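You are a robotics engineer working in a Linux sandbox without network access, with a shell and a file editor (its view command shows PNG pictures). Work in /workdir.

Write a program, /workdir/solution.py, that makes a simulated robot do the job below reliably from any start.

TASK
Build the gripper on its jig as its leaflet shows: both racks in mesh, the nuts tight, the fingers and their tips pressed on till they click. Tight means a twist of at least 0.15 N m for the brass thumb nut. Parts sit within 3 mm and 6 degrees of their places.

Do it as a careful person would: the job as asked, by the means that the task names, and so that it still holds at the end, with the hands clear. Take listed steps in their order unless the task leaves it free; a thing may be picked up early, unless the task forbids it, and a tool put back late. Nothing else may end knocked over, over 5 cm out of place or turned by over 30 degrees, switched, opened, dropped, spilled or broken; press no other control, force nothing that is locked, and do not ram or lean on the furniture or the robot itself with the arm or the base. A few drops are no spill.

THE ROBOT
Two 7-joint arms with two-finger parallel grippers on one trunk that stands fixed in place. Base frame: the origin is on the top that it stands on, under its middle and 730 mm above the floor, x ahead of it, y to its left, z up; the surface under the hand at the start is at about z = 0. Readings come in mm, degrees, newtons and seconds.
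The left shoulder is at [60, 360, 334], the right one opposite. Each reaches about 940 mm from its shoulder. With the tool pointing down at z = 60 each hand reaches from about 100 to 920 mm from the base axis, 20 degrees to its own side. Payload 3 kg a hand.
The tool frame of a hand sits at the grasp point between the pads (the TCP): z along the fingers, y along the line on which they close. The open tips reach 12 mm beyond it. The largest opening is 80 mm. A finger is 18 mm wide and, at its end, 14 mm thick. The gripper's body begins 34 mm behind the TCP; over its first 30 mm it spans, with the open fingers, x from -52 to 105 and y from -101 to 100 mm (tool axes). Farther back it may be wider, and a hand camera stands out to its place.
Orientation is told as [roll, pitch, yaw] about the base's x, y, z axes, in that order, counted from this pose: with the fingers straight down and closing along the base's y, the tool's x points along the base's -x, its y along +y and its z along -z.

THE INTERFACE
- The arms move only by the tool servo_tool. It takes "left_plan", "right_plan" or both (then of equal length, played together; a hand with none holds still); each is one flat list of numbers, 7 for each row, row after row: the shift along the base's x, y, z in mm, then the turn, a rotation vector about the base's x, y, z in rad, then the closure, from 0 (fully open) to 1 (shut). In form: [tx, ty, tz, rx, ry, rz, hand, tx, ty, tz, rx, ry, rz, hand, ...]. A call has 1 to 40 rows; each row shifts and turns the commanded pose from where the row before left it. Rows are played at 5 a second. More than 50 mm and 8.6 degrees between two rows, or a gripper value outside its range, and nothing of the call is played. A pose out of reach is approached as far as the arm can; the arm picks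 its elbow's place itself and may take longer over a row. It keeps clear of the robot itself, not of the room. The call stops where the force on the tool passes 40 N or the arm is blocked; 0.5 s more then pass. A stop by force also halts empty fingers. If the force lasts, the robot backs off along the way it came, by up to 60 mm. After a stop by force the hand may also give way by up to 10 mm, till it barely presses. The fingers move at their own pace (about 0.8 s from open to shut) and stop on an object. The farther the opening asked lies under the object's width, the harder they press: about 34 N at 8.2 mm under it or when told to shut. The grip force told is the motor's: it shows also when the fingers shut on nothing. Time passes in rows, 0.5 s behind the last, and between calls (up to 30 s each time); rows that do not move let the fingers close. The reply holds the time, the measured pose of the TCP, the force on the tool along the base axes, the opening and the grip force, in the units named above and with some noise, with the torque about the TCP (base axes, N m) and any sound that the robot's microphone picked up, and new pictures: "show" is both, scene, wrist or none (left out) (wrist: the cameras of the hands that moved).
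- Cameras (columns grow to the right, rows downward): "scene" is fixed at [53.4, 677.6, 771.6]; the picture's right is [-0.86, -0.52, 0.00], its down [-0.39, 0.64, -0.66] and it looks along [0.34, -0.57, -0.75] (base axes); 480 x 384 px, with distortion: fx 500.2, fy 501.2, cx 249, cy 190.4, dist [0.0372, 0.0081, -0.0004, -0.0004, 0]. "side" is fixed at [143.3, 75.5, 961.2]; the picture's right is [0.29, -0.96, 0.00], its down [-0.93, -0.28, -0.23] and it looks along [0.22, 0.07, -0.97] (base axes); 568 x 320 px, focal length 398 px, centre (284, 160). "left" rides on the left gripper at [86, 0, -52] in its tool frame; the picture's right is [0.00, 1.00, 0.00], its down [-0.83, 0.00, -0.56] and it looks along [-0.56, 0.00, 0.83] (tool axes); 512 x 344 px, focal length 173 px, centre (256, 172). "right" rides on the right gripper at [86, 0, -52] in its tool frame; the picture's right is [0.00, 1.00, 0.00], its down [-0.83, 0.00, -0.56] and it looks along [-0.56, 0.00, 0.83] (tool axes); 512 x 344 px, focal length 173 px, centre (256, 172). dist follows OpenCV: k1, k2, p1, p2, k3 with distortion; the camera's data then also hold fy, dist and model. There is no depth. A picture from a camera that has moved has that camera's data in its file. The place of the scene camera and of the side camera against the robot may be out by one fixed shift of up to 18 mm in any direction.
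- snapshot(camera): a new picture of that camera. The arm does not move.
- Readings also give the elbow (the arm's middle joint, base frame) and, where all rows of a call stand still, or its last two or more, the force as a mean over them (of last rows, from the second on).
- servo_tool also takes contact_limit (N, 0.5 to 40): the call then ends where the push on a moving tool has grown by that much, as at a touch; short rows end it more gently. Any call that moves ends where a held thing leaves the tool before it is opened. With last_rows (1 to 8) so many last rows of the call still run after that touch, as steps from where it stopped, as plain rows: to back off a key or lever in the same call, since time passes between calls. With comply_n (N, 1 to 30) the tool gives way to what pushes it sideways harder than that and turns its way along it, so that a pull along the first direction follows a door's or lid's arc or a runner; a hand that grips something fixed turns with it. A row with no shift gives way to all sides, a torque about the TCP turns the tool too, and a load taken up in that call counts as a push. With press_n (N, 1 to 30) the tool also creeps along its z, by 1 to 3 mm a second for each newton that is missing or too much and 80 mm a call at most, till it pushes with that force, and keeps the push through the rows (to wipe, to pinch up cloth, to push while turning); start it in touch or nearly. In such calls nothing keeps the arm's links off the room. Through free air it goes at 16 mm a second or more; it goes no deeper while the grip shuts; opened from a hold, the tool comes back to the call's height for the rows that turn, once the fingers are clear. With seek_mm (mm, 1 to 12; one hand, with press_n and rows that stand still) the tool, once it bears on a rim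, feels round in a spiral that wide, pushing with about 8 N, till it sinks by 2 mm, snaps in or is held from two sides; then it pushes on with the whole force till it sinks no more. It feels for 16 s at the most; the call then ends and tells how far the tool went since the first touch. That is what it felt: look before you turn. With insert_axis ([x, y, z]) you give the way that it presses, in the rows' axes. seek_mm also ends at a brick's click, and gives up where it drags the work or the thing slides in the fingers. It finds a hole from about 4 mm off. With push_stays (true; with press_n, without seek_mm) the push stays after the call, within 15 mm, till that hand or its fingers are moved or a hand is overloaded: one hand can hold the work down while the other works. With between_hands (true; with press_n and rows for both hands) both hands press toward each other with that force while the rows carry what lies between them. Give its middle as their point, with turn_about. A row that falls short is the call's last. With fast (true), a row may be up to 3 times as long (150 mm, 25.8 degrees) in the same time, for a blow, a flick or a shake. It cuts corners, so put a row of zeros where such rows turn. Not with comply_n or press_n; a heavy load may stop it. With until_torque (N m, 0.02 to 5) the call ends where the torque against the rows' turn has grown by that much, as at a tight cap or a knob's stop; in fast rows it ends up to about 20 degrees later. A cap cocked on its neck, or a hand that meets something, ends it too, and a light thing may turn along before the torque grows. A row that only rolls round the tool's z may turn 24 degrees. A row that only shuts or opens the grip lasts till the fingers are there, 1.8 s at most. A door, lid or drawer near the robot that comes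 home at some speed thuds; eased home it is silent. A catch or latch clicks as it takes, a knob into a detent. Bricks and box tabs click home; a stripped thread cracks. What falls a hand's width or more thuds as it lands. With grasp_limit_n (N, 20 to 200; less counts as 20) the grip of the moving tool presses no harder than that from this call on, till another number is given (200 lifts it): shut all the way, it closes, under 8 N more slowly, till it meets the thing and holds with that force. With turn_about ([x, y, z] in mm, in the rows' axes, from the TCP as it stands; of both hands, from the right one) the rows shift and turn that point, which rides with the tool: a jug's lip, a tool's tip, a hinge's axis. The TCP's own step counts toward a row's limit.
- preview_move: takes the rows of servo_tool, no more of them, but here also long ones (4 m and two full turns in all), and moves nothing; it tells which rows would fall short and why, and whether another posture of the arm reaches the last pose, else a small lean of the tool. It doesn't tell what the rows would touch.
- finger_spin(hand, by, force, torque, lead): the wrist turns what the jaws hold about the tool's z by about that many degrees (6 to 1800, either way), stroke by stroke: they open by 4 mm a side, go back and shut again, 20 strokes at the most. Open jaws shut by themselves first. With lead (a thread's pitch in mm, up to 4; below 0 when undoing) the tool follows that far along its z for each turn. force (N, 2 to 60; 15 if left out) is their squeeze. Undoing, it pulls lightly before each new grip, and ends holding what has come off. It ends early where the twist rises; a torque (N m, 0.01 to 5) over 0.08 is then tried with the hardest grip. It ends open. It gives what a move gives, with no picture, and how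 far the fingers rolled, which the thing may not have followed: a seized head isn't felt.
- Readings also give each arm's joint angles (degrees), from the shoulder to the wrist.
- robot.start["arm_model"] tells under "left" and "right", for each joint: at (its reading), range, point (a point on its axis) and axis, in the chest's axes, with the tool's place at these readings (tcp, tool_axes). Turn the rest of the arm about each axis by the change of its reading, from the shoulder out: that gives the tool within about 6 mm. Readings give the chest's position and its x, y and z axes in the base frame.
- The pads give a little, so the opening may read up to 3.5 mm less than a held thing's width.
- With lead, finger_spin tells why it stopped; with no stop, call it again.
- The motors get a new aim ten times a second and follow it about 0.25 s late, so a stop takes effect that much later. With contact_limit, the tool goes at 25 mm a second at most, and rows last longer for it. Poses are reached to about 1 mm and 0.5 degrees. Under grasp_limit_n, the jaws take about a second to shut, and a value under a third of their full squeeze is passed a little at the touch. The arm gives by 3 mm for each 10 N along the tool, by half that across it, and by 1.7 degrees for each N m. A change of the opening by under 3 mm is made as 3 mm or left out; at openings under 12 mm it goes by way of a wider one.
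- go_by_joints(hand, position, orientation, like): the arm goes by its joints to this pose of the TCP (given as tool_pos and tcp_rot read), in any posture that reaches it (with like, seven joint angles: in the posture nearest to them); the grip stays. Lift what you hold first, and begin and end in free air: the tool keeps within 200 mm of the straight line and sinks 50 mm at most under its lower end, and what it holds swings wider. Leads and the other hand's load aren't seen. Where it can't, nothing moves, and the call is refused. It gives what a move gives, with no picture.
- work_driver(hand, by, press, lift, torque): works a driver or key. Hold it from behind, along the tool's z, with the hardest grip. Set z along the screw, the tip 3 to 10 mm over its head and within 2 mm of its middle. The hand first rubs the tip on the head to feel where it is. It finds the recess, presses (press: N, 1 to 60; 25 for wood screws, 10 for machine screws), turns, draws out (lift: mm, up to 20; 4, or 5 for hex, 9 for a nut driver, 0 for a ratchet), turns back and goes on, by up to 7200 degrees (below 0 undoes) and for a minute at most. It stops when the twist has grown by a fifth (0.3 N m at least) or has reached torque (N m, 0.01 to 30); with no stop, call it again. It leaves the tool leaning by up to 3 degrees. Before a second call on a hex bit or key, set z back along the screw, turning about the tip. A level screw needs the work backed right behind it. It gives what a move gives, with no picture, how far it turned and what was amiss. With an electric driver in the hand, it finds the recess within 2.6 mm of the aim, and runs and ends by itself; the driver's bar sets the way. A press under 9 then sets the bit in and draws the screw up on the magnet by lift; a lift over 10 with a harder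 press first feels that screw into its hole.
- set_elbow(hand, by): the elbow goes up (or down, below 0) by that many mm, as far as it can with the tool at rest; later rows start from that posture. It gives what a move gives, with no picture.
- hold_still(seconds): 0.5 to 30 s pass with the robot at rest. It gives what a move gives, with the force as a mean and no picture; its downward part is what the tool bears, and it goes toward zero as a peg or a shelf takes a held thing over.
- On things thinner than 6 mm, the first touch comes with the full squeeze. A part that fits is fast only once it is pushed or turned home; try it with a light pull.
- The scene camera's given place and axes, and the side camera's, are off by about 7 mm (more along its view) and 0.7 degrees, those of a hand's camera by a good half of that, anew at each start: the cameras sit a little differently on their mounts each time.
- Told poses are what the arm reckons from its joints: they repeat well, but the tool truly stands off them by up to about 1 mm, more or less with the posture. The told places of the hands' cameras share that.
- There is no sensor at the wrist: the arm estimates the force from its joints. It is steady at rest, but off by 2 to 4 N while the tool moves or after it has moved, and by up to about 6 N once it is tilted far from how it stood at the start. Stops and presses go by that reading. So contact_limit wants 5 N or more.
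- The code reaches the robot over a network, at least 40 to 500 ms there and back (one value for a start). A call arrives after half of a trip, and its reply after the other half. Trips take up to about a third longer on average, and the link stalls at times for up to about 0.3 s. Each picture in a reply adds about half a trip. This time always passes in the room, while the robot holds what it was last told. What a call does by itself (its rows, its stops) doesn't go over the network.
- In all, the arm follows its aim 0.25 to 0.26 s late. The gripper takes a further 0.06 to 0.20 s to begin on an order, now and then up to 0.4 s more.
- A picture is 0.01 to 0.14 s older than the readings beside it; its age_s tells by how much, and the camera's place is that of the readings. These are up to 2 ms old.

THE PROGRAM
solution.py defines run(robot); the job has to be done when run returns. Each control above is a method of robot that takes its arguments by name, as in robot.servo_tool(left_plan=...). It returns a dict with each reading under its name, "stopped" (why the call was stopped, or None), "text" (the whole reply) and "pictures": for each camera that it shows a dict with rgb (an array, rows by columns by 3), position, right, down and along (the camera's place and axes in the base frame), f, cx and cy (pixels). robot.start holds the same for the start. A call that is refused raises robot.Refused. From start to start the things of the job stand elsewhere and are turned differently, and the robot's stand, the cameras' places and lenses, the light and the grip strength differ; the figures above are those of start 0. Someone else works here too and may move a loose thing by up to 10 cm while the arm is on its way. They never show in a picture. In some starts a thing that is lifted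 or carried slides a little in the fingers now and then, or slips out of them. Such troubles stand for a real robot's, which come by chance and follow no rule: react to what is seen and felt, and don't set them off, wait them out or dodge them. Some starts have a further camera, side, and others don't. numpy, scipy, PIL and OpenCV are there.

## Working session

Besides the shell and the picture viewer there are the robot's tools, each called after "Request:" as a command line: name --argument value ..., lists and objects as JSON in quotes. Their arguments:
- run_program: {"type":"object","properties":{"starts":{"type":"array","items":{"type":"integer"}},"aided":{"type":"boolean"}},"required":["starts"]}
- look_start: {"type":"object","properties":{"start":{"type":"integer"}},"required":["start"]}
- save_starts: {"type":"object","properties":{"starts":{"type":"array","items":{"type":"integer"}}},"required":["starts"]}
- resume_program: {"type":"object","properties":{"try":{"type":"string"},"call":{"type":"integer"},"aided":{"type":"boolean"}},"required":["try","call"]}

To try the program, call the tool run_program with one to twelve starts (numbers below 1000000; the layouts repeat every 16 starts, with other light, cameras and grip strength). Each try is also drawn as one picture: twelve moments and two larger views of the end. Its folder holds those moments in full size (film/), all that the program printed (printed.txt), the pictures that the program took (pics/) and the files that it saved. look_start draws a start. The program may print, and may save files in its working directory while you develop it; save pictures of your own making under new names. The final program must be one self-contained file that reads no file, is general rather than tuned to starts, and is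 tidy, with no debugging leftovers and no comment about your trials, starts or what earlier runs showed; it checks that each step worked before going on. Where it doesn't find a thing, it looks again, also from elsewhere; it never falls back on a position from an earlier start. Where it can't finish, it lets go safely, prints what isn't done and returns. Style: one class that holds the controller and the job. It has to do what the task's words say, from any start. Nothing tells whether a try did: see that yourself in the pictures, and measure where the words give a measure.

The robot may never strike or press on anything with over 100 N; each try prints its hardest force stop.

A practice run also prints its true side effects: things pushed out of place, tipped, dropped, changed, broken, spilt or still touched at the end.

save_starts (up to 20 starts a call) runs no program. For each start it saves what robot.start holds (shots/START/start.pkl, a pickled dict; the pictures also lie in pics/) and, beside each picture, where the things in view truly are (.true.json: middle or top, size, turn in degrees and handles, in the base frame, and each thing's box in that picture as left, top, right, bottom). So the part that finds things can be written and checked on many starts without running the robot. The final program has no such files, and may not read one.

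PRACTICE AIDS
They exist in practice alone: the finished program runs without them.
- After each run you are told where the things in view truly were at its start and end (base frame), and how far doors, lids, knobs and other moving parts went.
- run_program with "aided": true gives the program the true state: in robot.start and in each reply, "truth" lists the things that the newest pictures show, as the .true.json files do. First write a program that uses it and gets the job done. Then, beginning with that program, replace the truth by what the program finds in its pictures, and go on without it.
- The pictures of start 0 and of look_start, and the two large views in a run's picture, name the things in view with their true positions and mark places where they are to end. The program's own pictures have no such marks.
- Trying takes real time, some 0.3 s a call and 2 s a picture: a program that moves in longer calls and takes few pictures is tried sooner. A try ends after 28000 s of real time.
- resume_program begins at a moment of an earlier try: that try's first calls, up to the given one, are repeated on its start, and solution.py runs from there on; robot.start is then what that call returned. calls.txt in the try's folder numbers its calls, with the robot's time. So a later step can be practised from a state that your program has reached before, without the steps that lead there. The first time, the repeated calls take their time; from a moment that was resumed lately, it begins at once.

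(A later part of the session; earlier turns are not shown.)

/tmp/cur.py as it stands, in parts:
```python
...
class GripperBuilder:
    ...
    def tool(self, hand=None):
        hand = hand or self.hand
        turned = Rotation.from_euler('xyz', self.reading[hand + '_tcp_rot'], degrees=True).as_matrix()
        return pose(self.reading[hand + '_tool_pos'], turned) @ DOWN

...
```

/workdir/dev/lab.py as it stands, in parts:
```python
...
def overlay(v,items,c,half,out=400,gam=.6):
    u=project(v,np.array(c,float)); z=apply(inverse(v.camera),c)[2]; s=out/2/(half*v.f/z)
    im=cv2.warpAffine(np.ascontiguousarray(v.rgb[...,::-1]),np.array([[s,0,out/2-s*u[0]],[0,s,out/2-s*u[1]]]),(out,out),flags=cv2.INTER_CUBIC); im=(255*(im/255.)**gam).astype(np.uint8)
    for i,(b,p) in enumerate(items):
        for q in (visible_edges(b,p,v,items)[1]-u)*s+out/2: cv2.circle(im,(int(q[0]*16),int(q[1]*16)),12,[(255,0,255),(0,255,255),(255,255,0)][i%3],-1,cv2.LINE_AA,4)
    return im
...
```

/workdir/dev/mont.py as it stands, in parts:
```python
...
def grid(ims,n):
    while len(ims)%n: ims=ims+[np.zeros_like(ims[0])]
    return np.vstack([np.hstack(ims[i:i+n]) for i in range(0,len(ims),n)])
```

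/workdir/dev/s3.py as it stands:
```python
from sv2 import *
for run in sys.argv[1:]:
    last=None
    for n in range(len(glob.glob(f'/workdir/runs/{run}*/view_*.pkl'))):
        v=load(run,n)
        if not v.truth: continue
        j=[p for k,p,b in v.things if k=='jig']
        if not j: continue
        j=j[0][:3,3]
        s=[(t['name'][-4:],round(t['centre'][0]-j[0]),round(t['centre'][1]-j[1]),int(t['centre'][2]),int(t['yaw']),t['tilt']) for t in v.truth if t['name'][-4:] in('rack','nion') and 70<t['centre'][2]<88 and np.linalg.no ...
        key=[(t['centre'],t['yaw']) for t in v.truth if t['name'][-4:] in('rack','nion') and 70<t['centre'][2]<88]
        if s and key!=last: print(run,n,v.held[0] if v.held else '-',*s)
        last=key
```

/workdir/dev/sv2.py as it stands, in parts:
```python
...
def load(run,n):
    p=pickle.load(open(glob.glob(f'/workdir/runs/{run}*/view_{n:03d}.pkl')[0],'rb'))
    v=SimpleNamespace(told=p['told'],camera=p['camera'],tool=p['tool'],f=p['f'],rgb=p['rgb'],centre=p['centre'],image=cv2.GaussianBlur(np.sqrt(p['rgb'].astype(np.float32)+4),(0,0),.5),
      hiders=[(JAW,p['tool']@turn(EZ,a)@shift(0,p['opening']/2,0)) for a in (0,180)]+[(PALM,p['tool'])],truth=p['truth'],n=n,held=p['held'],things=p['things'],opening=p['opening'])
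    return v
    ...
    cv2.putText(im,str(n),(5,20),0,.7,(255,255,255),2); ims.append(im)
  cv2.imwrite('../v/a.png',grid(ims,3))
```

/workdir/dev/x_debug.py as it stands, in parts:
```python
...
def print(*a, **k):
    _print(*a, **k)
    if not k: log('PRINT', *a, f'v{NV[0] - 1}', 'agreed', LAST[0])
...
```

View /workdir/v/a.png

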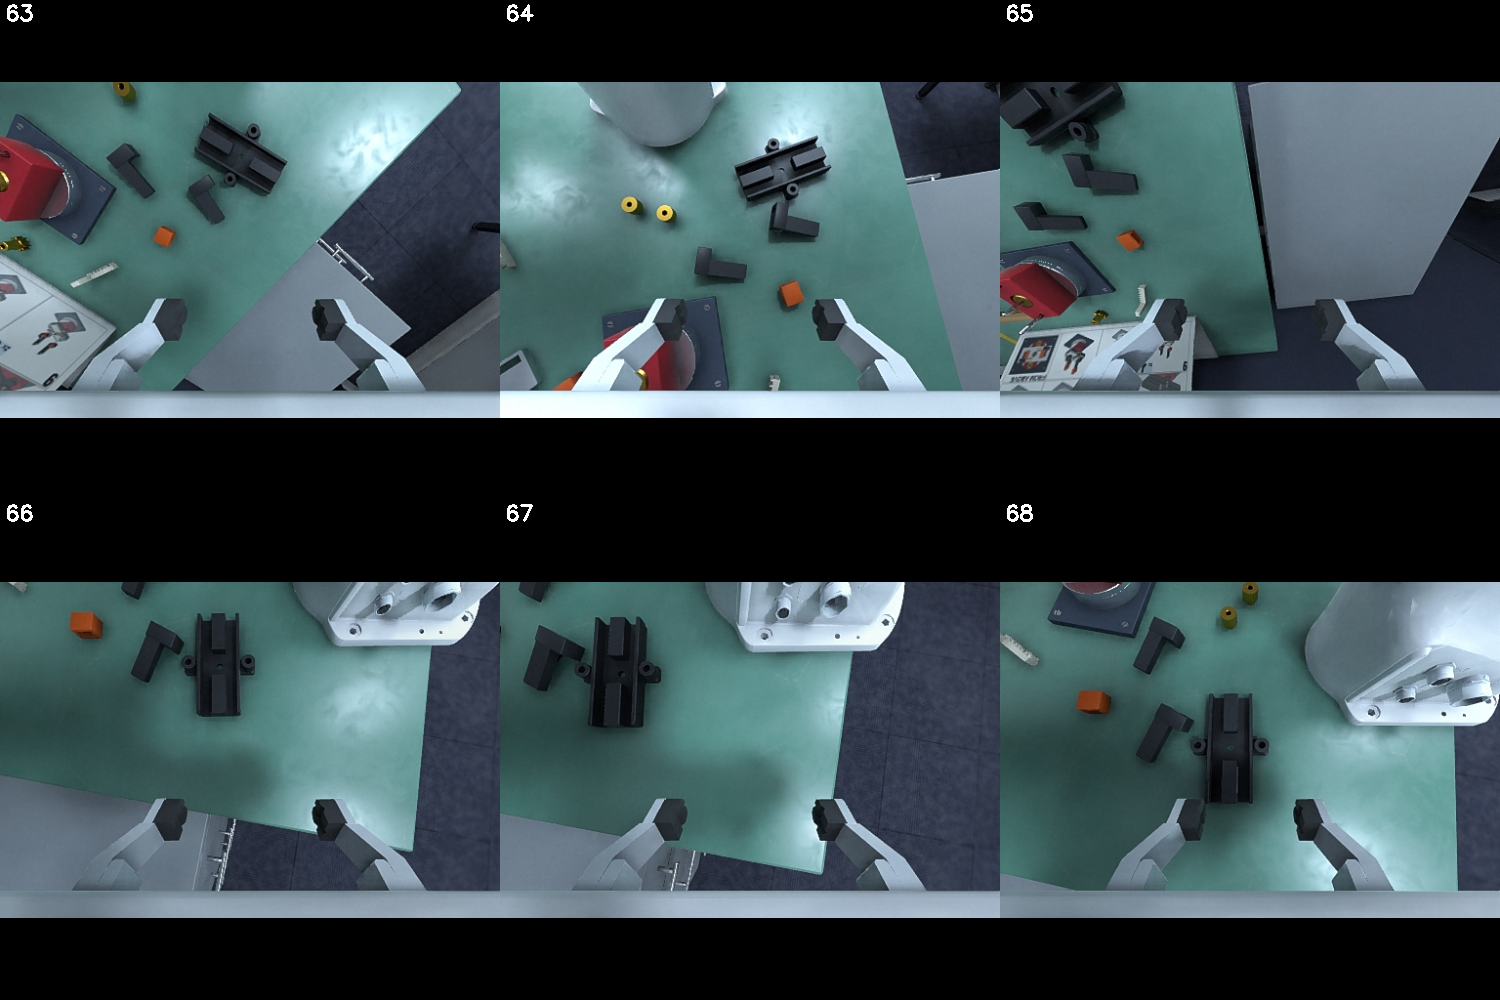

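```bash
cd /workdir; cat > solution.py <<'E'
import numpy as np, cv2
def run(robot):
    s = robot.start
    for k in ('left_tool_pos','left_tcp_rot','left_joint angles','left_elbow','left_ft_force','right_tool_pos'): print(k, s[k])
    print(s['text'][-600:])
    for c in ('scene','left','side'):
        try: robot.snapshot(camera=c)
        except Exception as e: print(e)
E
```

```text
(no output)
```

Request:
resume_program --try "028_start57" --call 286 --aided true

```text
start 57: the program ran to its end; ended at 487 s after 3 calls; force stops 1, the hardest at 86 N; side effects: none; picture: runs/029_start57/film.png
truly, at the start (base frame, mm): gear motor middle [300.0, 270.0, 32.0], turned 98.0 degrees; motor housing middle [447.0, 582.0, 18.0], turned -2.0 degrees; rack guide middle [131.0, 489.0, 7.0], turned 114.0 degrees; brass pinion middle [511.0, 322.0, 12.0], turned 20.0 degrees; slotted cover middle [409.0, 110.0, 3.0], turned -67.0 degrees; toothed rack middle [451.0, 451.0, 16.0], turned -153.0 degrees; toothed rack middle [239.0, 130.0, 16.0], turned -154.0 degrees; brass thumb nut middle [212.0, 309.0, 8.0], turned -53.0 degrees; gripper finger middle [266.0, 511.0, 6.0], turned 71.0 degrees; rubber fingertip middle [354.0, 488.0, 8.0], turned 100.0 degrees; brass thumb nut middle [230.0, 351.0, 8.0], turned -165.0 degrees; gripper finger middle [303.0, 410.0, 6.0], turned 73.0 degrees; rubber fingertip middle [418.0, 213.0, 8.0], turned 25.0 degrees; gripper leaflet middle [644.0, 300.0, 133.0], turned -92.0 degrees; idler wheel middle [487.0, -80.0, 6.0], turned -90.0 degrees; can motor middle [507.0, -160.0, 20.0], turned -90.0 degrees
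truly, at the end (base frame, mm): motor housing middle [396.0, 326.0, 44.0], turned 90.0 degrees; rack guide middle [194.0, 508.0, 7.0], turned 101.0 degrees; brass pinion middle [511.0, 322.0, 12.0], turned 20.0 degrees; slotted cover middle [409.0, 110.0, 3.0], turned -67.0 degrees; toothed rack middle [473.0, 439.0, 16.0], turned 155.0 degrees; toothed rack middle [239.0, 130.0, 16.0], turned -154.0 degrees; brass thumb nut middle [212.0, 309.0, 8.0], turned -53.0 degrees; gripper finger middle [266.0, 511.0, 6.0], turned 71.0 degrees; rubber fingertip middle [354.0, 488.0, 8.0], turned 100.0 degrees; brass thumb nut middle [230.0, 351.0, 8.0], turned -165.0 degrees; gripper finger middle [303.0, 410.0, 6.0], turned 73.0 degrees; rubber fingertip middle [418.0, 213.0, 8.0], turned 25.0 degrees; gripper leaflet middle [644.0, 300.0, 133.0], turned -92.0 degrees; ball post middle [343.0, -530.0, 30.0], turned -90.0 degrees; marker peg middle [291.0, -530.0, 28.0], turned -90.0 degrees; ball post middle [343.0, -580.0, 30.0], turned -90.0 degrees
left_tool_pos [298.5, 348.1, 89.9]
left_tcp_rot [0.2, 39.9, -9.9]
left_joint angles [-3.8, 4.0, 8.6, 157.7, -4.6, 58.2, -1.1]
left_elbow [164.0, 355.1, 643.8]
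left_ft_force [-1.8, 1.4, -0.7]
right_tool_pos [351.6, -520.3, 379.5]
: [-0.5, 0.0, -30.1]
right_ft_force: [0.4, -0.8, -0.1]
right_moment: [0.1, -0.01, 0.04]
right_gripper_width: 80.0
right_gripper_force: 0.1
right_joint angles: [-47.4, -42.9, 15.7, 148.8, 10.5, 73.2, -8.7]
right_elbow: [-29.9, -229.8, 620.0]
left joints allow a turn about the tool's z of: [210.0, -120.0]
chest position: [0.0, 0.1, 333.7]
chest axes: [[1.0, 0.0, 0.0], [0.0, 1.0, 0.0], [0.0, 0.0, 1.0]]
stops so far: 1, the hardest at 86 N
stopped in row 25 (left hand): the force on the tool passed its limit at 86 N (the readings are from after the stop); the commanded pose is now the measured one
```

```bash
cd /workdir/dev; cat > u6.py <<'E'
from sv2 import *
import sys
ims=[]
for a in sys.argv[1:]:
    run,n,kind,half=a.split(':'); v=load(run,int(n))
    T=[t for t in v.truth if kind in t['name']]
    t=min(T,key=lambda t:np.linalg.norm(np.array(t['centre'])-v.tool[:3,3]))
    im=overlay(v,[],np.array(t['centre']),float(half),500); cv2.putText(im,f"{run[-2:]} v{n} tilt {t['tilt']}",(5,20),0,.7,(255,255,255),2); ims.append(im)
cv2.imwrite('../v/a.png',grid(ims,3))
E
python u6.py 028_start57:27:housing:60 028_start57:37:housing:60 028_start57:34:housing:60 028_start57:56:housing:60 028_start57:60:housing:60 028_start57:44:housing:60
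```

```text
(no output)
```

View /workdir/v/a.png

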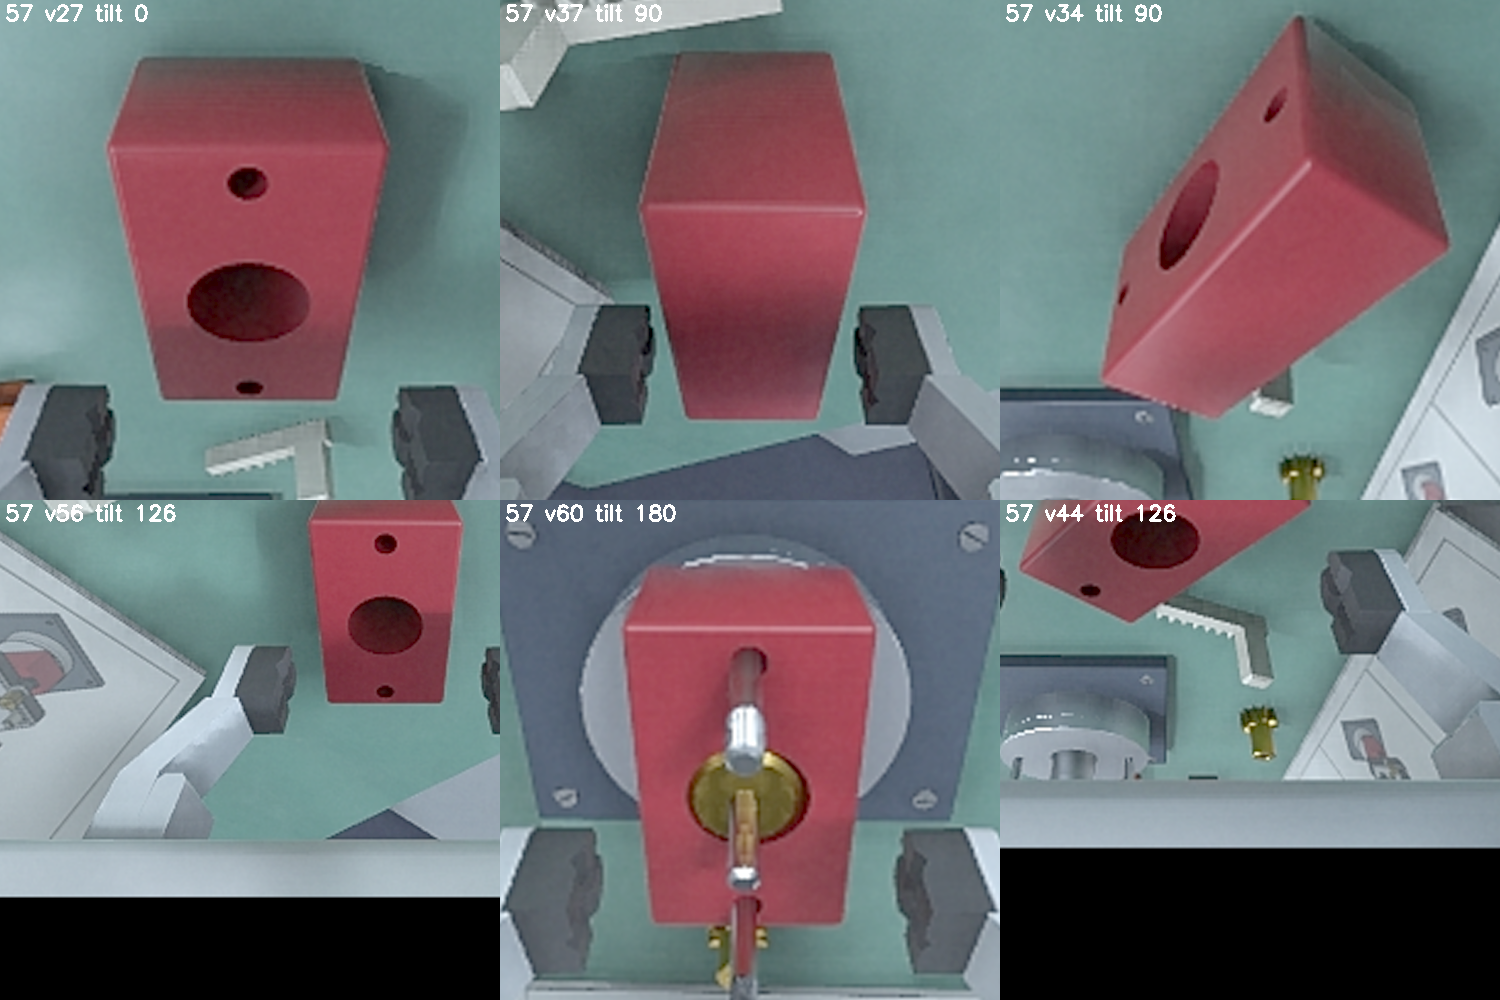

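```bash
cd /workdir; sed -n 18,34p runs/028_start55/log.txt | cut -c1-200; echo; grep -n -A40 'DONE second rack' runs/028_start58/log.txt | cut -c1-220; cd dev; python s3.py 028_start58 | head -30
```

```text
  take True 0  lean 60.0 w 48.1 spot [array([337., -39.])] #120
  set_down [333. -41.  64.] #128
  refit housing v29 [ 0.5  0.6  0.9  0.  -0.  -0.3] 0.87 est-true [0.4 0.  0.4] yaw -60.3/120.0 tilt 0.0/0
  take True 1  lean 0.0 w 47.5 spot [] #149
PRINT Trying again: the housing has slid in the fingers. v31 agreed 0.89
   #157 z 177.5 F [1.3, 1.7, -0.3] w 28.1 | stopped in row 5: the held thing left the tool
  lose housing [350. 176. 178.] from jig [3. 1.]
find_again missing ['housing'] v43 #198
find_again missing ['housing'] v51 #222
PRINT Trying again: no housing was found. v51 agreed 0.09
find_again missing ['housing'] v59 #248
PRINT Trying again: no housing was found. v59 agreed 0.04
find_again missing ['housing'] v67 #274
PRINT Trying again: no housing was found. v67 agreed 0.1
find_again missing ['housing'] v75 #300
PRINT Trying again: no housing was found. v75 agreed 0.08
find_again missing ['housing'] v83 #326

146:DONE second rack #369 t=461.9 cpu=43
147-  refit cover v60 [ 0.5 -0.4 -0.1 -0.  -0.  -0.1] 0.83 est-true [-1.3 -0.4  0.4] yaw 92.0/-88.0 tilt 0.0/0
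148-  take True 1  lean 0.0 w 46.0 spot [] #384
149-  held v62 [ 0.1  0.8  0.  -0.  -0.  -0.3] 0.82 0.38 est-true [-0.4 -0.2  0. ] yaw -89.6/-90.0 tilt 0.5/1
150-  assembly [-0.3 -0.3  0.1 -0.2 -0.3  0.2] 0.64
151-    sink (26.7, 3) False at [ 0.1  0.2 26.4 -0.3 -0.2  0.2]
152-  held v63 [ 0.  -0.1 -0.1 -0.1  0.  -0.1] 0.84 0.3 est-true [-1.  -0.   0.1] yaw -89.5/-90.0 tilt 0.5/1
153-  assembly [-0.2 -0.2  0.2 -0.2 -0.3  0.1] 0.62
154-    sink (18.7, 1.2) False at [-0.1 -0.8 19.1  0.1 -0.1  0. ]
155-    sink (3, 2.5) True at [-0.6 -0.7 18.6  0.1 -0.1  0. ]
156-   #401 8 3 z 100.8 F [1.1, 1.1, 1.5] w 46.0 | the right tool went since the first touch: [5.0, 1.5, -6.5] stopped in row 10: it sank and bears again, or is held from two sides
157-    push (8,) at [-2.4  3.9 12.5 -0.1 -1.4  0. ]
158-   #402 12 4 z 96.9 F [-1.2, 1.3, 3.4] w 46.0 | the right tool went since the first touch: [-2.6, -3.4, -3.6] stopped in row 10: it sank and bears again, or is held from two sides
159-    push (12,) at [ 1.2  1.6  9.6  0.7 -3.9  0.2]
160-PRINT Trying again: the cover has slid in the fingers. v65 agreed 0.19
161-  set_down [267. 157.  50.] #418
162-  refit cover v67 [-1.1 -0.6  0.2  0.   0.  -0.2] 0.85 est-true [ 0.2 -0.3  0.2] yaw 179.8/180.0 tilt 0.0/0
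163-  take True 1  lean 0.0 w 46.0 spot [] #433
164-  held v69 [ 0.1  0.8  0.1 -0.3 -0.   0.1] 0.83 0.34 est-true [-0.8 -0.3  0.2] yaw 89.8/90.0 tilt 0.5/0
165-  assembly [ 0.2  0.1 -0.3 -0.2 -0.8 -0.6] 0.54
166-    sink (26.7, 3) False at [-1.3  0.3 26.4  0.1 -0.1 -0.1]
167-  held v70 [ 0.1 -0.1 -0.  -0.   0.  -0.1] 0.84 0.3 est-true [-1.   0.1  0.5] yaw 89.3/89.0 tilt 0.6/1
168-  assembly [ 0.2  0.1 -0.7 -0.2 -0.7 -0.7] 0.51
169-    sink (18.7, 1.2) False at [ 0.5 -0.2 19.4 -0.   0.   0. ]
170-    sink (3, 2.5) True at [ 0.4 -0.  18.  -0.2  0.3 -0.1]
171-   #450 8 3 z 101.0 F [0.4, 1.6, 1.0] w 46.0 | the right tool went since the first touch: [0.4, -0.7, -4.1] stopped in row 10: it sank and bears again, or is held from two sides
172-    push (8,) at [-0.3  0.3 13.9 -0.6  1.4 -1.3]
173-   #451 12 4 z 99.7 F [-4.1, 1.8, 8.3] w 46.0 | the right tool went since the first touch: [3.2, 3.1, -1.1]
174-    push (12,) at [ 3.2 -3.1 12.7  0.   1.7 -0.8]
175-PRINT Trying again: the cover has slid in the fingers. v72 agreed 0.18
176-  set_down [267. 257.  50.] #466
177-  refit cover v74 [-0.6 -1.9  0.1  0.   0.   0.8] 0.82 est-true [-0.7  0.2  0.1] yaw 90.8/91.0 tilt 0.0/0
178-  take True 1  lean 0.0 w 46.0 spot [] #481
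179-  held v76 [ 0.1  0.4  0.  -0.   0.  -0.4] 0.83 0.29 est-true [-0.7 -0.5  0.4] yaw 89.8/90.0 tilt 0.6/0
180-  assembly [ 0.5 -0.1  0.1 -0.1 -0.4 -0.7] 0.51
181-    sink (26.7, 3) False at [ 0.5  0.8 26.6 -0.2  0.1  0. ]
182-  held v77 [-0.3 -0.  -0.6 -0.1  0.  -0.1] 0.84 0.3 est-true [-0.6 -0.1  0.3] yaw 89.4/89.0 tilt 0.5/0
183-  assembly [ 0.6  0.   0.3 -0.1 -0.5 -0.9] 0.51
184-    sink (18.7, 1.2) False at [ 0.3  0.1 19.9  0.   0.   0.2]
185-    sink (3, 2.5) True at [ 0.9  0.2 18.2  0.   0.   0.2]
186-   #498 8 3 z 101.8 F [1.3, 1.2, 2.6] w 46.0 | the right tool went since the first touch: [-0.2, 0.5, -4.8] stopped in row 10: it sank and bears again, or is held from two sides
028_start58 46 - ('nion', 1, 0, 77, 90, 0)
028_start58 52 - ('nion', 16, 0, 82, 87, 88) ('rack', 16, -16, 81, 91, 0)
028_start58 58 - ('nion', 16, 0, 82, 87, 88) ('rack', 15, -16, 81, 91, 0) ('rack', -13, 14, 81, -89, 0)
028_start58 64 cover ('nion', 13, -4, 82, 78, 81) ('rack', 15, -19, 81, 90, 0) ('rack', -13, 10, 81, -91, 0)
028_start58 71 cover ('nion', 15, -8, 82, 75, 87) ('rack', 16, -23, 81, 90, 0) ('rack', -12, 6, 81, -92, 0)
028_start58 78 cover ('nion', 13, -9, 82, 75, 88) ('rack', 14, -23, 81, 91, 0) ('rack', -13, -4, 81, -89, 0)
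028_start58 85 cover ('nion', 13, -10, 81, 73, 86) ('rack', 15, -24, 81, 91, 0) ('rack', -12, -2, 81, -89, 0)
028_start58 92 cover ('nion', 9, -12, 81, 47, 84) ('rack', 15, -20, 81, 89, 0) ('rack', -12, -3, 81, -90, 0)
028_start58 99 cover ('nion', 9, -12, 81, 43, 83) ('rack', 15, -22, 81, 90, 0) ('rack', -12, -3, 81, -90, 0)
028_start58 106 cover ('nion', 9, -12, 81, 45, 82) ('rack', 15, -21, 81, 89, 0) ('rack', -12, -2, 81, -90, 0)
028_start58 113 cover ('nion', 8, -11, 81, 45, 83) ('rack', 15, -20, 81, 90, 0) ('rack', -13, -1, 81, -90, 0)
028_start58 120 cover ('nion', 8, -12, 81, 48, 84) ('rack', 15, -20, 81, 91, 0) ('rack', -13, 0, 81, -89, 0)
028_start58 127 cover ('nion', 9, -10, 81, 51, 83) ('rack', 16, -18, 81, 91, 0) ('rack', -12, 1, 81, -89, 0)
028_start58 134 cover ('nion', 9, -13, 81, 44, 85) ('rack', 14, -22, 81, 88, 0) ('rack', -12, 0, 81, -91, 0)
028_start58 141 - ('nion', 9, -12, 81, 45, 80) ('rack', 15, -22, 81, 90, 0) ('rack', -14, 7, 81, -90, 7)
```

```bash
cd /workdir; grep -n -B18 -A22 'DONE pinion' runs/028_start58/log.txt | cut -c1-220; cd dev; K=pinion python sv2.py 028_start58 45:40:15 46:40:40 50:50:30 51:50:30 52:50:40 58:50:40
```

```text
102-    sink (-3.5, 1.2) True at [-0.2  0.5  1.1 -0.   0.1  0.2]
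103-  assembly [-0.1 -0.2  0.3 -0.1 -0.2  0. ] 0.77
104-  confirm True v39 [ 0.6 -0.2  0.1 -0.   0.   0.2] 0.78 est-true [-1.4 -0.4 -0.3] yaw 90.2/90.0 tilt 0.2/0
105-DONE guide #259 t=312.0 cpu=34
106-  refit pinion v40 [ 0.3  0.4 -0.2  0.  -0.   0. ] 0.68 est-true [-1.2  0.3 -0.2] yaw -3.0/147.0 tilt 0.0/0
107-  study pinion v40 est-true [-1.2  0.3 -0.2] yaw 3.1/147.0 tilt 0.0/0
108-  refit pinion v42 [ 0.1 -0.2 -0.3  0.  -0.   0. ] 0.7 est-true [-1.1  0.2 -0.4] yaw 3.1/147.0 tilt 0.0/0
109-  take True 1  lean 15.0 w 12.8 spot [] #278
110-  held v44 [-0.   0.2 -0.  -0.  -0.   0. ] 0.78 0.26 est-true [-1.   0.6 -0.5] yaw 162.1/90.0 tilt 0.2/0
111-  assembly [-0.4  0.   0.2 -0.1 -0.   0. ] seat [ 0.1  0.4 -0.  -0.   0.   0. ] 0.63
112-    sink (22.5, 3) False at [-0.6 -0.1 22.8  0.   0.2  0. ]
113-  held v45 [ 0.2  0.   0.3 -0.  -0.   0. ] 0.78 0.26 est-true [-0.7  0.6 -0.7] yaw 162.0/90.0 tilt 0.2/0
114-  assembly [-0.4  0.1  0.1 -0.1 -0.1  0. ] seat [-0.   0.1  0.  -0.  -0.   0. ] 0.47
115-    sink (14.5, 1.2) False at [-0.3 -0.  13.6  0.1  0.1  0.1]
116-    sink (3, 2.5) False at [0.5 0.2 3.  0.1 0.1 0. ]
117-    sink (-3.5, 1.2) True at [ 0.2  0.  -0.2  0.1  0.1  0. ]
118-  assembly [ 0.4 -0.   0.2 -0.2 -0.5 -0. ] seat [-0.1  0.1 -0.  -0.  -0.   0. ] 0.25
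119-  confirm True v46 [ 0.4 -0.5  0.   0.   0.   0. ] 0.62 est-true [-0.5  0.3 -0.5] yaw 90.0/90.0 tilt 0.4/0
120:DONE pinion #294 t=360.4 cpu=39
121-  refit rack v48 [ 0.5  0.   0.1 -0.  -0.   0. ] 0.79 est-true [-1.1  0.1  0.2] yaw 60.3/60.0 tilt 0.0/0
122-  take True 0  lean 23.0 w 11.2 spot [] #313
123-  held v50 [-0.2  0.4 -0.3 -0.  -0.   0. ] 0.68 0.47 est-true [-1.   1.   0.1] yaw 90.2/90.0 tilt 0.5/0
124-  assembly [ 0.  -0.2  0.6 -0.3 -0.3 -0. ] seat [ 0.  -0.1  0.   0.   0.   0. ] 0.82
125-    sink (28.6, 3) False at [-0.1 -0.  29.1  0.1 -0.1 -0.2]
126-  held v51 [-0.1  0.  -0.   0.  -0.  -0. ] 0.64 0.54 est-true [-0.6  0.2  0.2] yaw 90.2/90.0 tilt 0.2/0
127-  assembly [ 0.  -0.2  0.9 -0.3 -0.2 -0. ] seat [ 0.  -0.1  0.1  0.  -0.   0. ] 0.82
128-    sink (20.6, 1.2) False at [ 0.3 -0.7 20.4  0.1 -0.1 -0.1]
129-    sink (3, 2.5) False at [ 0.3 -0.3  2.3  0.1 -0.1 -0.1]
130-    sink (-3.5, 1.2) True at [ 0.3 -0.8  0.2  0.1 -0.1 -0.1]
131-  assembly [ 0.3  0.   0.7 -0.1 -0.5  0.7] seat [-0.   0.1  0.  -0.   0.   0. ] 0.82
132-  confirm True v52 [ 0.5 -0.3  0.  -0.   0.5  0.1] 0.66 est-true [-1.   0.8  0.1] yaw 91.1/91.0 tilt 0.1/0
133-DONE first rack #329 t=407.2 cpu=41
134-  refit rack v54 [ 0.3 -0.  -0.4  0.  -0.  -0. ] 0.78 est-true [-0.8  0.5  0.2] yaw -85.0/-85.0 tilt 0.0/0
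135-  take True 1  lean 0.0 w 11.0 spot [] #349
136-  held v56 [-0.3  0.6 -0.3  0.1 -0.  -0.1] 0.75 0.37 est-true [-1.2  0.8 -0.1] yaw -88.8/-89.0 tilt 0.3/0
137-  assembly [-0.2  0.2  0.2 -0.1 -0.4  0.4] seat [-0.   0.   0.   0.  -0.   0.3] 0.76
138-    sink (28.6, 3) False at [-0.2  0.1 28.3  0.   0.   0.3]
139-  held v57 [ 0.   0.   0.1  0.  -0.  -0. ] 0.7 0.42 est-true [-0.8 -0.1  0.8] yaw -88.8/-89.0 tilt 0.3/0
140-  assembly [ 0.1 -0.1 -0.2 -0.2 -0.3  0.3] seat [-0.1 -0.   0.1 -0.   0.   0.2] 0.72
141-    sink (20.6, 1.2) False at [ 0.5 -0.7 21.5  0.1 -0.2  0.1]
142-    sink (3, 2.5) False at [ 0.2 -0.5  3.   0.1 -0.2  0.1]
```

View /workdir/v/a.png

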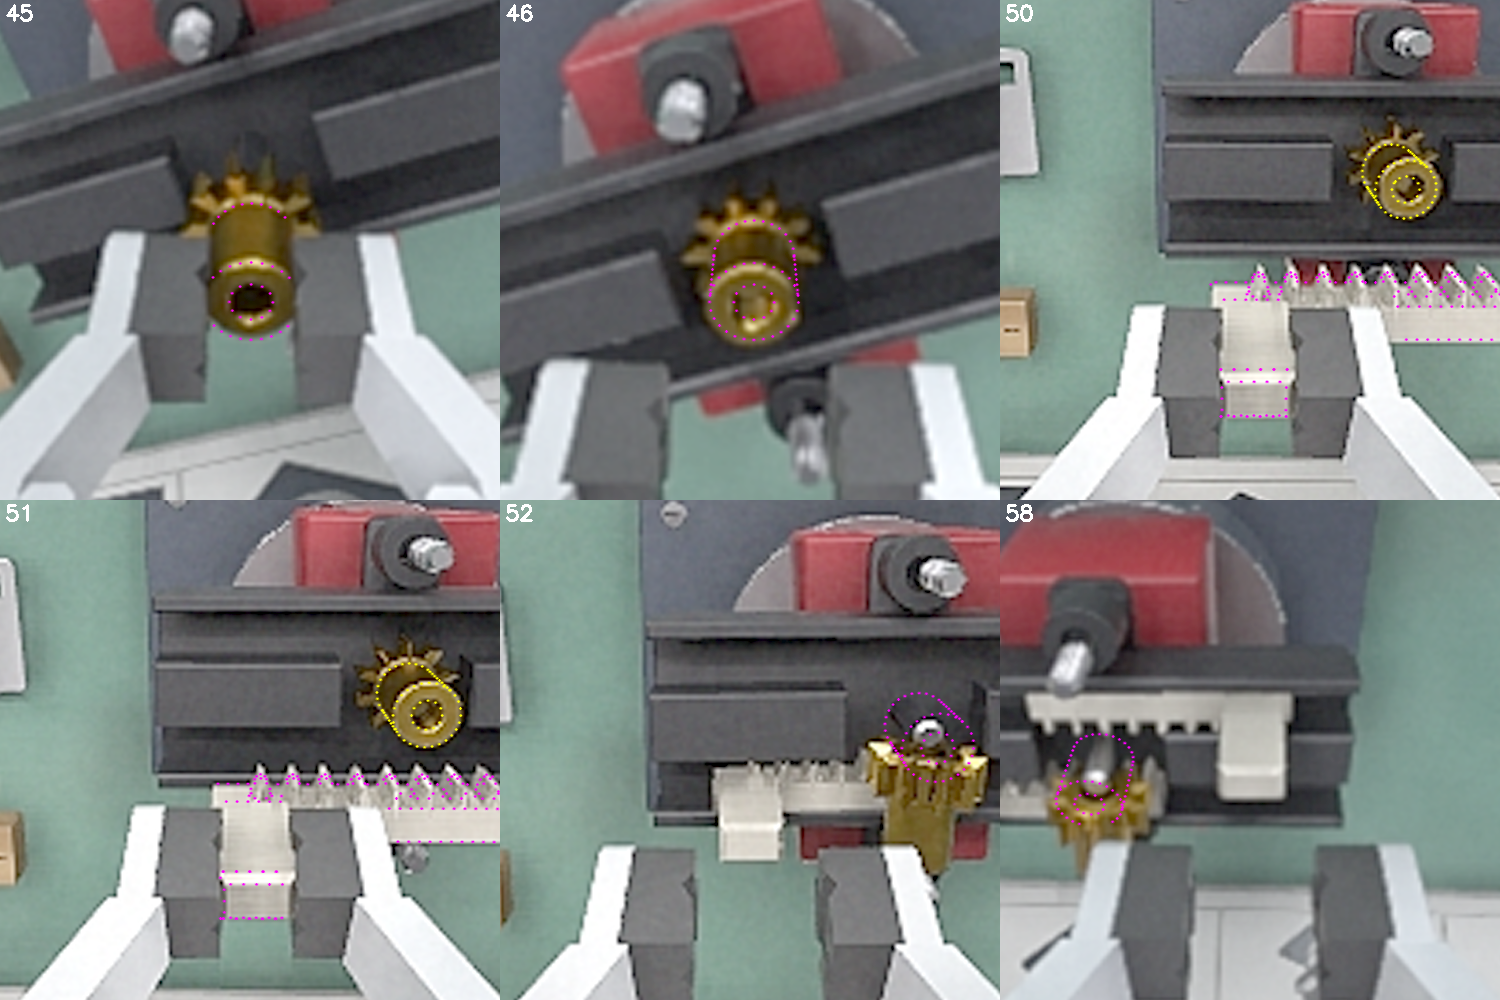

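```bash
cd /workdir; sed -n 318,330p runs/028_start58/calls.txt; cat > solution.py <<'E'
import numpy as np, cv2
def run(robot):
    s = robot.start
    def tell(r):
        print(r['left_tool_pos'], r['left_ft_force'], r['left_gripper_width'], r['text'].split('\n')[-1][:100], [(t['name'], t['centre'], t['tilt']) for t in r.get('truth') or [] if t['name'] in ('brass pinion', 'toothed rack')])
    tell(s); tell(robot.snapshot(camera='left'))
    c = 1 - 19.1 / 80
    tell(robot.servo_tool(left_plan=[0,0,0,0,0,0,c]*2, show='wrist'))
    for i in range(3): tell(robot.servo_tool(left_plan=[0,0,10,0,0,0,c], show='wrist'))
E
```

```text
318 393.7 s servo_tool
319 393.8 s snapshot
320 395.4 s servo_tool
321 397.1 s servo_tool
322 398.1 s servo_tool
323 398.2 s snapshot
324 400.7 s servo_tool
325 402.7 s servo_tool
326 404.4 s servo_tool
327 405.6 s servo_tool
328 407.2 s servo_tool
329 407.4 s snapshot
330 407.9 s preview_move
```

Request:
resume_program --try "028_start58" --call 326 --aided true

```text
start 58: the program crashed; ended at 405 s after 1 calls; force stops 0; side effects: gr rack0 is still touched; picture: runs/030_start58/film.png
truly, at the start (base frame, mm): gear motor middle [176.0, 268.0, 32.0], turned 98.0 degrees; motor housing middle [426.0, 300.0, 18.0], turned -152.0 degrees; rack guide middle [274.0, 186.0, 7.0], turned -174.0 degrees; brass pinion middle [362.0, -176.0, 12.0], turned 147.0 degrees; slotted cover middle [400.0, -47.0, 3.0], turned -88.0 degrees; toothed rack middle [400.0, 420.0, 16.0], turned 60.0 degrees; toothed rack middle [276.0, 86.0, 16.0], turned -85.0 degrees; brass thumb nut middle [311.0, 354.0, 8.0], turned 123.0 degrees; gripper finger middle [112.0, 129.0, 6.0], turned -79.0 degrees; rubber fingertip middle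 [215.0, 60.0, 8.0], turned -10.0 degrees; brass thumb nut middle [162.0, 212.0, 8.0], turned 26.0 degrees; gripper finger middle [426.0, -191.0, 6.0], turned 66.0 degrees; rubber fingertip middle [261.0, -48.0, 8.0], turned 86.0 degrees; gripper leaflet middle [644.0, 147.0, 133.0], turned -91.0 degrees; idler wheel middle [487.0, -280.0, 6.0], turned -90.0 degrees; motor bridge middle [367.0, -265.0, 5.0], turned -90.0 degrees
truly, at the end (base frame, mm): gear motor middle [397.0, 125.0, 52.0], turned 101.0 degrees; motor housing middle [397.0, 125.0, 44.0], turned -90.0 degrees; rack guide middle [398.0, 125.0, 68.0], turned 90.0 degrees; brass pinion middle [397.0, 125.0, 77.0], turned 90.0 degrees; slotted cover middle [400.0, -47.0, 3.0], turned -88.0 degrees; toothed rack middle [412.0, 110.0, 81.0], turned 90.0 degrees; toothed rack middle [276.0, 86.0, 16.0], turned -85.0 degrees; brass thumb nut middle [311.0, 354.0, 8.0], turned 123.0 degrees; gripper finger middle [112.0, 129.0, 6.0], turned -79.0 degrees; rubber fingertip middle [215.0, 60.0, 8.0], turned -10.0 degrees; brass thumb nut middle [162.0, 212.0, 8.0], turned 26.0 degrees; gripper finger middle [426.0, -191.0, 6.0], turned 66.0 degrees; rubber fingertip middle [261.0, -48.0, 8.0], turned 86.0 degrees; gripper leaflet middle [644.0, 147.0, 133.0], turned -91.0 degrees; motor bridge middle [367.0, -265.0, 5.0], turned -90.0 degrees; turntable base middle [407.0, -545.0, 48.0], turned -90.0 degrees
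[413.9, 89.3, 93.1] [-0.8, 1.0, 0.2] 11.2 stopped in row 5 (left hand): the force on the tool changed by as much as was asked; the commanded p [('brass pinion', [397.0, 125.0, 77.0], 0), ('toothed rack', [412.0, 110.0, 81.0], 0), ('toothed rack', [276.0, 86.0, 16.0], 0)]
Traceback (most recent call last):
  File "solution.py", line 6, in run
    tell(s); tell(robot.snapshot(camera='left'))
             ~~~~^^^^^^^^^^^^^^^^^^^^^^^^^^^^^^^
  File "solution.py", line 5, in tell
    print(r['left_tool_pos'], r['left_ft_force'], r['left_gripper_width'], r['text'].split('\n')[-1][:100], [(t['name'], t['centre'], t['tilt']) for t in r.get('truth') or [] if t['name'] in ('brass pinion', 'toothed rack')])
          ~^^^^^^^^^^^^^^^^^
KeyError: 'left_tool_pos'
```

```bash
cd /workdir; sed -i "s/tell(s); tell(robot.snapshot(camera='left'))/tell(s); robot.snapshot(camera='left')/" solution.py
```

```text
(no output)
```

Request:
resume_program --try "028_start58" --call 326 --aided true

```text
start 58: the program ran to its end; ended at 409 s after 5 calls; force stops 0; side effects: none; picture: runs/031_start58/film.png
truly, at the start (base frame, mm): gear motor middle [176.0, 268.0, 32.0], turned 98.0 degrees; motor housing middle [426.0, 300.0, 18.0], turned -152.0 degrees; rack guide middle [274.0, 186.0, 7.0], turned -174.0 degrees; brass pinion middle [362.0, -176.0, 12.0], turned 147.0 degrees; slotted cover middle [400.0, -47.0, 3.0], turned -88.0 degrees; toothed rack middle [400.0, 420.0, 16.0], turned 60.0 degrees; toothed rack middle [276.0, 86.0, 16.0], turned -85.0 degrees; brass thumb nut middle [311.0, 354.0, 8.0], turned 123.0 degrees; gripper finger middle [112.0, 129.0, 6.0], turned -79.0 degrees; rubber fingertip middle [215.0, 60.0, 8.0], turned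 -10.0 degrees; brass thumb nut middle [162.0, 212.0, 8.0], turned 26.0 degrees; gripper finger middle [426.0, -191.0, 6.0], turned 66.0 degrees; rubber fingertip middle [261.0, -48.0, 8.0], turned 86.0 degrees; gripper leaflet middle [644.0, 147.0, 133.0], turned -91.0 degrees; idler wheel middle [487.0, -280.0, 6.0], turned -90.0 degrees; motor bridge middle [367.0, -265.0, 5.0], turned -90.0 degrees
truly, at the end (base frame, mm): motor housing middle [397.0, 125.0, 44.0], turned -90.0 degrees; rack guide middle [398.0, 125.0, 68.0], turned 90.0 degrees; brass pinion middle [397.0, 125.0, 77.0], turned 90.0 degrees; slotted cover middle [400.0, -47.0, 3.0], turned -88.0 degrees; toothed rack middle [412.0, 110.0, 81.0], turned 90.0 degrees; toothed rack middle [276.0, 86.0, 16.0], turned -85.0 degrees; brass thumb nut middle [311.0, 354.0, 8.0], turned 123.0 degrees; gripper finger middle [112.0, 129.0, 6.0], turned -79.0 degrees; rubber fingertip middle [215.0, 60.0, 8.0], turned -10.0 degrees; brass thumb nut middle [162.0, 212.0, 8.0], turned 26.0 degrees; gripper finger middle [426.0, -191.0, 6.0], turned 66.0 degrees; rubber fingertip middle [261.0, -48.0, 8.0], turned 86.0 degrees; gripper leaflet middle [644.0, 147.0, 133.0], turned -91.0 degrees; turntable base middle [407.0, -545.0, 48.0], turned -90.0 degrees; motor bridge middle [367.0, -265.0, 5.0], turned -90.0 degrees; black knurled nut middle [257.0, -540.0, 8.0], turned -90.0 degrees
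[413.9, 89.3, 93.1] [-0.8, 1.0, 0.2] 11.2 stopped in row 5 (left hand): the force on the tool changed by as much as was asked; the commanded p [('brass pinion', [397.0, 125.0, 77.0], 0), ('toothed rack', [412.0, 110.0, 81.0], 0), ('toothed rack', [276.0, 86.0, 16.0], 0)]
[413.9, 89.3, 93.0] [-0.9, 0.9, -0.1] 19.4 chest axes: [[1.0, 0.0, 0.0], [0.0, 1.0, 0.0], [0.0, 0.0, 1.0]] [('brass pinion', [397.0, 125.0, 77.0], 0), ('toothed rack', [412.0, 110.0, 81.0], 0), ('toothed rack', [276.0, 86.0, 16.0], 0)]
[413.8, 89.3, 102.4] [0.0, 1.1, -0.2] 19.4 chest axes: [[1.0, 0.0, 0.0], [0.0, 1.0, 0.0], [0.0, 0.0, 1.0]] [('brass pinion', [397.0, 125.0, 77.0], 0), ('toothed rack', [412.0, 110.0, 81.0], 0), ('toothed rack', [276.0, 86.0, 16.0], 0)]
[413.5, 89.5, 113.2] [-0.2, 1.5, -0.6] 19.4 chest axes: [[1.0, 0.0, 0.0], [0.0, 1.0, 0.0], [0.0, 0.0, 1.0]] [('brass pinion', [397.0, 125.0, 77.0], 0), ('toothed rack', [412.0, 110.0, 81.0], 0), ('toothed rack', [276.0, 86.0, 16.0], 0)]
[413.1, 89.5, 122.6] [-0.7, 0.8, 0.3] 19.4 chest axes: [[1.0, 0.0, 0.0], [0.0, 1.0, 0.0], [0.0, 0.0, 1.0]] [('brass pinion', [397.0, 125.0, 77.0], 0), ('toothed rack', [412.0, 110.0, 81.0], 0), ('toothed rack', [276.0, 86.0, 16.0], 0)]
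```

```bash
cd /workdir; cat > solution.py <<'E'
def run(robot):
    def tell(r):
        print(r['left_tool_pos'], r['left_ft_force'], r['left_gripper_width'], [(t['name'], t['centre'], t['tilt']) for t in r.get('truth') or [] if t['name'] in ('brass pinion',)])
    tell(robot.start)
    c = 1 - 19.1 / 80
    tell(robot.servo_tool(left_plan=[0,0,10,0,0,0,c]*3 + [0,0,0,0,0,0,c]*2, show='wrist'))
    tell(robot.servo_tool(left_plan=[0,0,0,0,0,0,c]*2, show='wrist'))
E
```

```text
(no output)
```

Request:
resume_program --try "028_start58" --call 327 --aided true

```text
start 58: the program ran to its end; ended at 408 s after 2 calls; force stops 0; side effects: none; picture: runs/032_start58/film.png
truly, at the start (base frame, mm): gear motor middle [176.0, 268.0, 32.0], turned 98.0 degrees; motor housing middle [426.0, 300.0, 18.0], turned -152.0 degrees; rack guide middle [274.0, 186.0, 7.0], turned -174.0 degrees; brass pinion middle [362.0, -176.0, 12.0], turned 147.0 degrees; slotted cover middle [400.0, -47.0, 3.0], turned -88.0 degrees; toothed rack middle [400.0, 420.0, 16.0], turned 60.0 degrees; toothed rack middle [276.0, 86.0, 16.0], turned -85.0 degrees; brass thumb nut middle [311.0, 354.0, 8.0], turned 123.0 degrees; gripper finger middle [112.0, 129.0, 6.0], turned -79.0 degrees; rubber fingertip middle [215.0, 60.0, 8.0], turned -10.0 degrees; brass thumb nut middle [162.0, 212.0, 8.0], turned 26.0 degrees; gripper finger middle [426.0, -191.0, 6.0], turned 66.0 degrees; rubber fingertip middle [261.0, -48.0, 8.0], turned 86.0 degrees; gripper leaflet middle [644.0, 147.0, 133.0], turned -91.0 degrees; idler wheel middle [487.0, -280.0, 6.0], turned -90.0 degrees; motor bridge middle [367.0, -265.0, 5.0], turned -90.0 degrees
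truly, at the end (base frame, mm): gear motor middle [397.0, 125.0, 52.0], turned 100.0 degrees; motor housing middle [398.0, 125.0, 44.0], turned -89.0 degrees; rack guide middle [397.0, 125.0, 68.0], turned 91.0 degrees; brass pinion middle [412.0, 125.0, 82.0], turned 87.0 degrees; slotted cover middle [400.0, -47.0, 3.0], turned -88.0 degrees; toothed rack middle [412.0, 109.0, 81.0], turned 91.0 degrees; toothed rack middle [276.0, 86.0, 16.0], turned -85.0 degrees; brass thumb nut middle [311.0, 354.0, 8.0], turned 123.0 degrees; gripper finger middle [112.0, 129.0, 6.0], turned -79.0 degrees; rubber fingertip middle [215.0, 60.0, 8.0], turned -10.0 degrees; brass thumb nut middle [162.0, 212.0, 8.0], turned 26.0 degrees; gripper finger middle [426.0, -191.0, 6.0], turned 66.0 degrees; rubber fingertip middle [261.0, -48.0, 8.0], turned 86.0 degrees; gripper leaflet middle [644.0, 147.0, 133.0], turned -91.0 degrees; turntable base middle [407.0, -545.0, 48.0], turned -90.0 degrees; motor bridge middle [367.0, -265.0, 5.0], turned -90.0 degrees
[413.9, 89.3, 93.0] [-1.1, 1.1, -0.2] 19.4 [('brass pinion', [412.0, 125.0, 82.0], 88)]
[413.1, 89.6, 123.3] [-0.3, 0.8, -0.6] 19.4 [('brass pinion', [412.0, 125.0, 82.0], 88)]
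[413.1, 89.6, 123.2] [-0.4, 0.9, -0.7] 19.4 [('brass pinion', [412.0, 125.0, 82.0], 88)]
```

```bash
cd /workdir; for d in runs/0[0-2]*; do [ -f $d/log.txt ] || continue; grep -q '^DROP' $d/log.txt && continue; grep -B1 'slipped out' $d/log.txt | grep '  lose' | sed "s/^/$(basename $d) /"; done | cut -c1-100; for d in runs/0[0-2]*; do [ -f $d/log.txt ] || continue; grep -q '^DROP' $d/log.txt && continue; echo -n "$(basename $d | sed 's/_start/:/')=$(grep -c ^DONE $d/log.txt)/$(grep -c 'slipped out' $d/log.txt)/$(grep -c 'has slid' $d/log.txt) "; done
```

```text
028_start57   lose housing [414. 491.  99.] from jig [ 17. 167.]
028_start57   lose housing [485. 498.  37.] from jig [ 88. 173.]
028_start57   lose guide [258. 558.  70.] from jig [-139.  233.]
028_start57   lose finger [337. 496.  60.] from jig [-60. 171.]
014:18=10/0/0 015:32=11/0/0 015:34=4/1/0 015:36=7/2/0 015:37=8/0/0 016:37=0/0/0 017:37=0/0/0 018:37=0/0/0 019:37=0/0/0 020:32=2/0/0 021:44=11/1/0 021:46=13/0/0 021:47=11/1/3 021:49=12/1/1 025:51=0/0/0 026:52=0/0/0 027:54=1/0/0 028:55=1/0/1 028:56=13/0/0 028:57=13/4/0 028:58=6/0/11 028:59=13/0/0 028:60=12/0/1 
```

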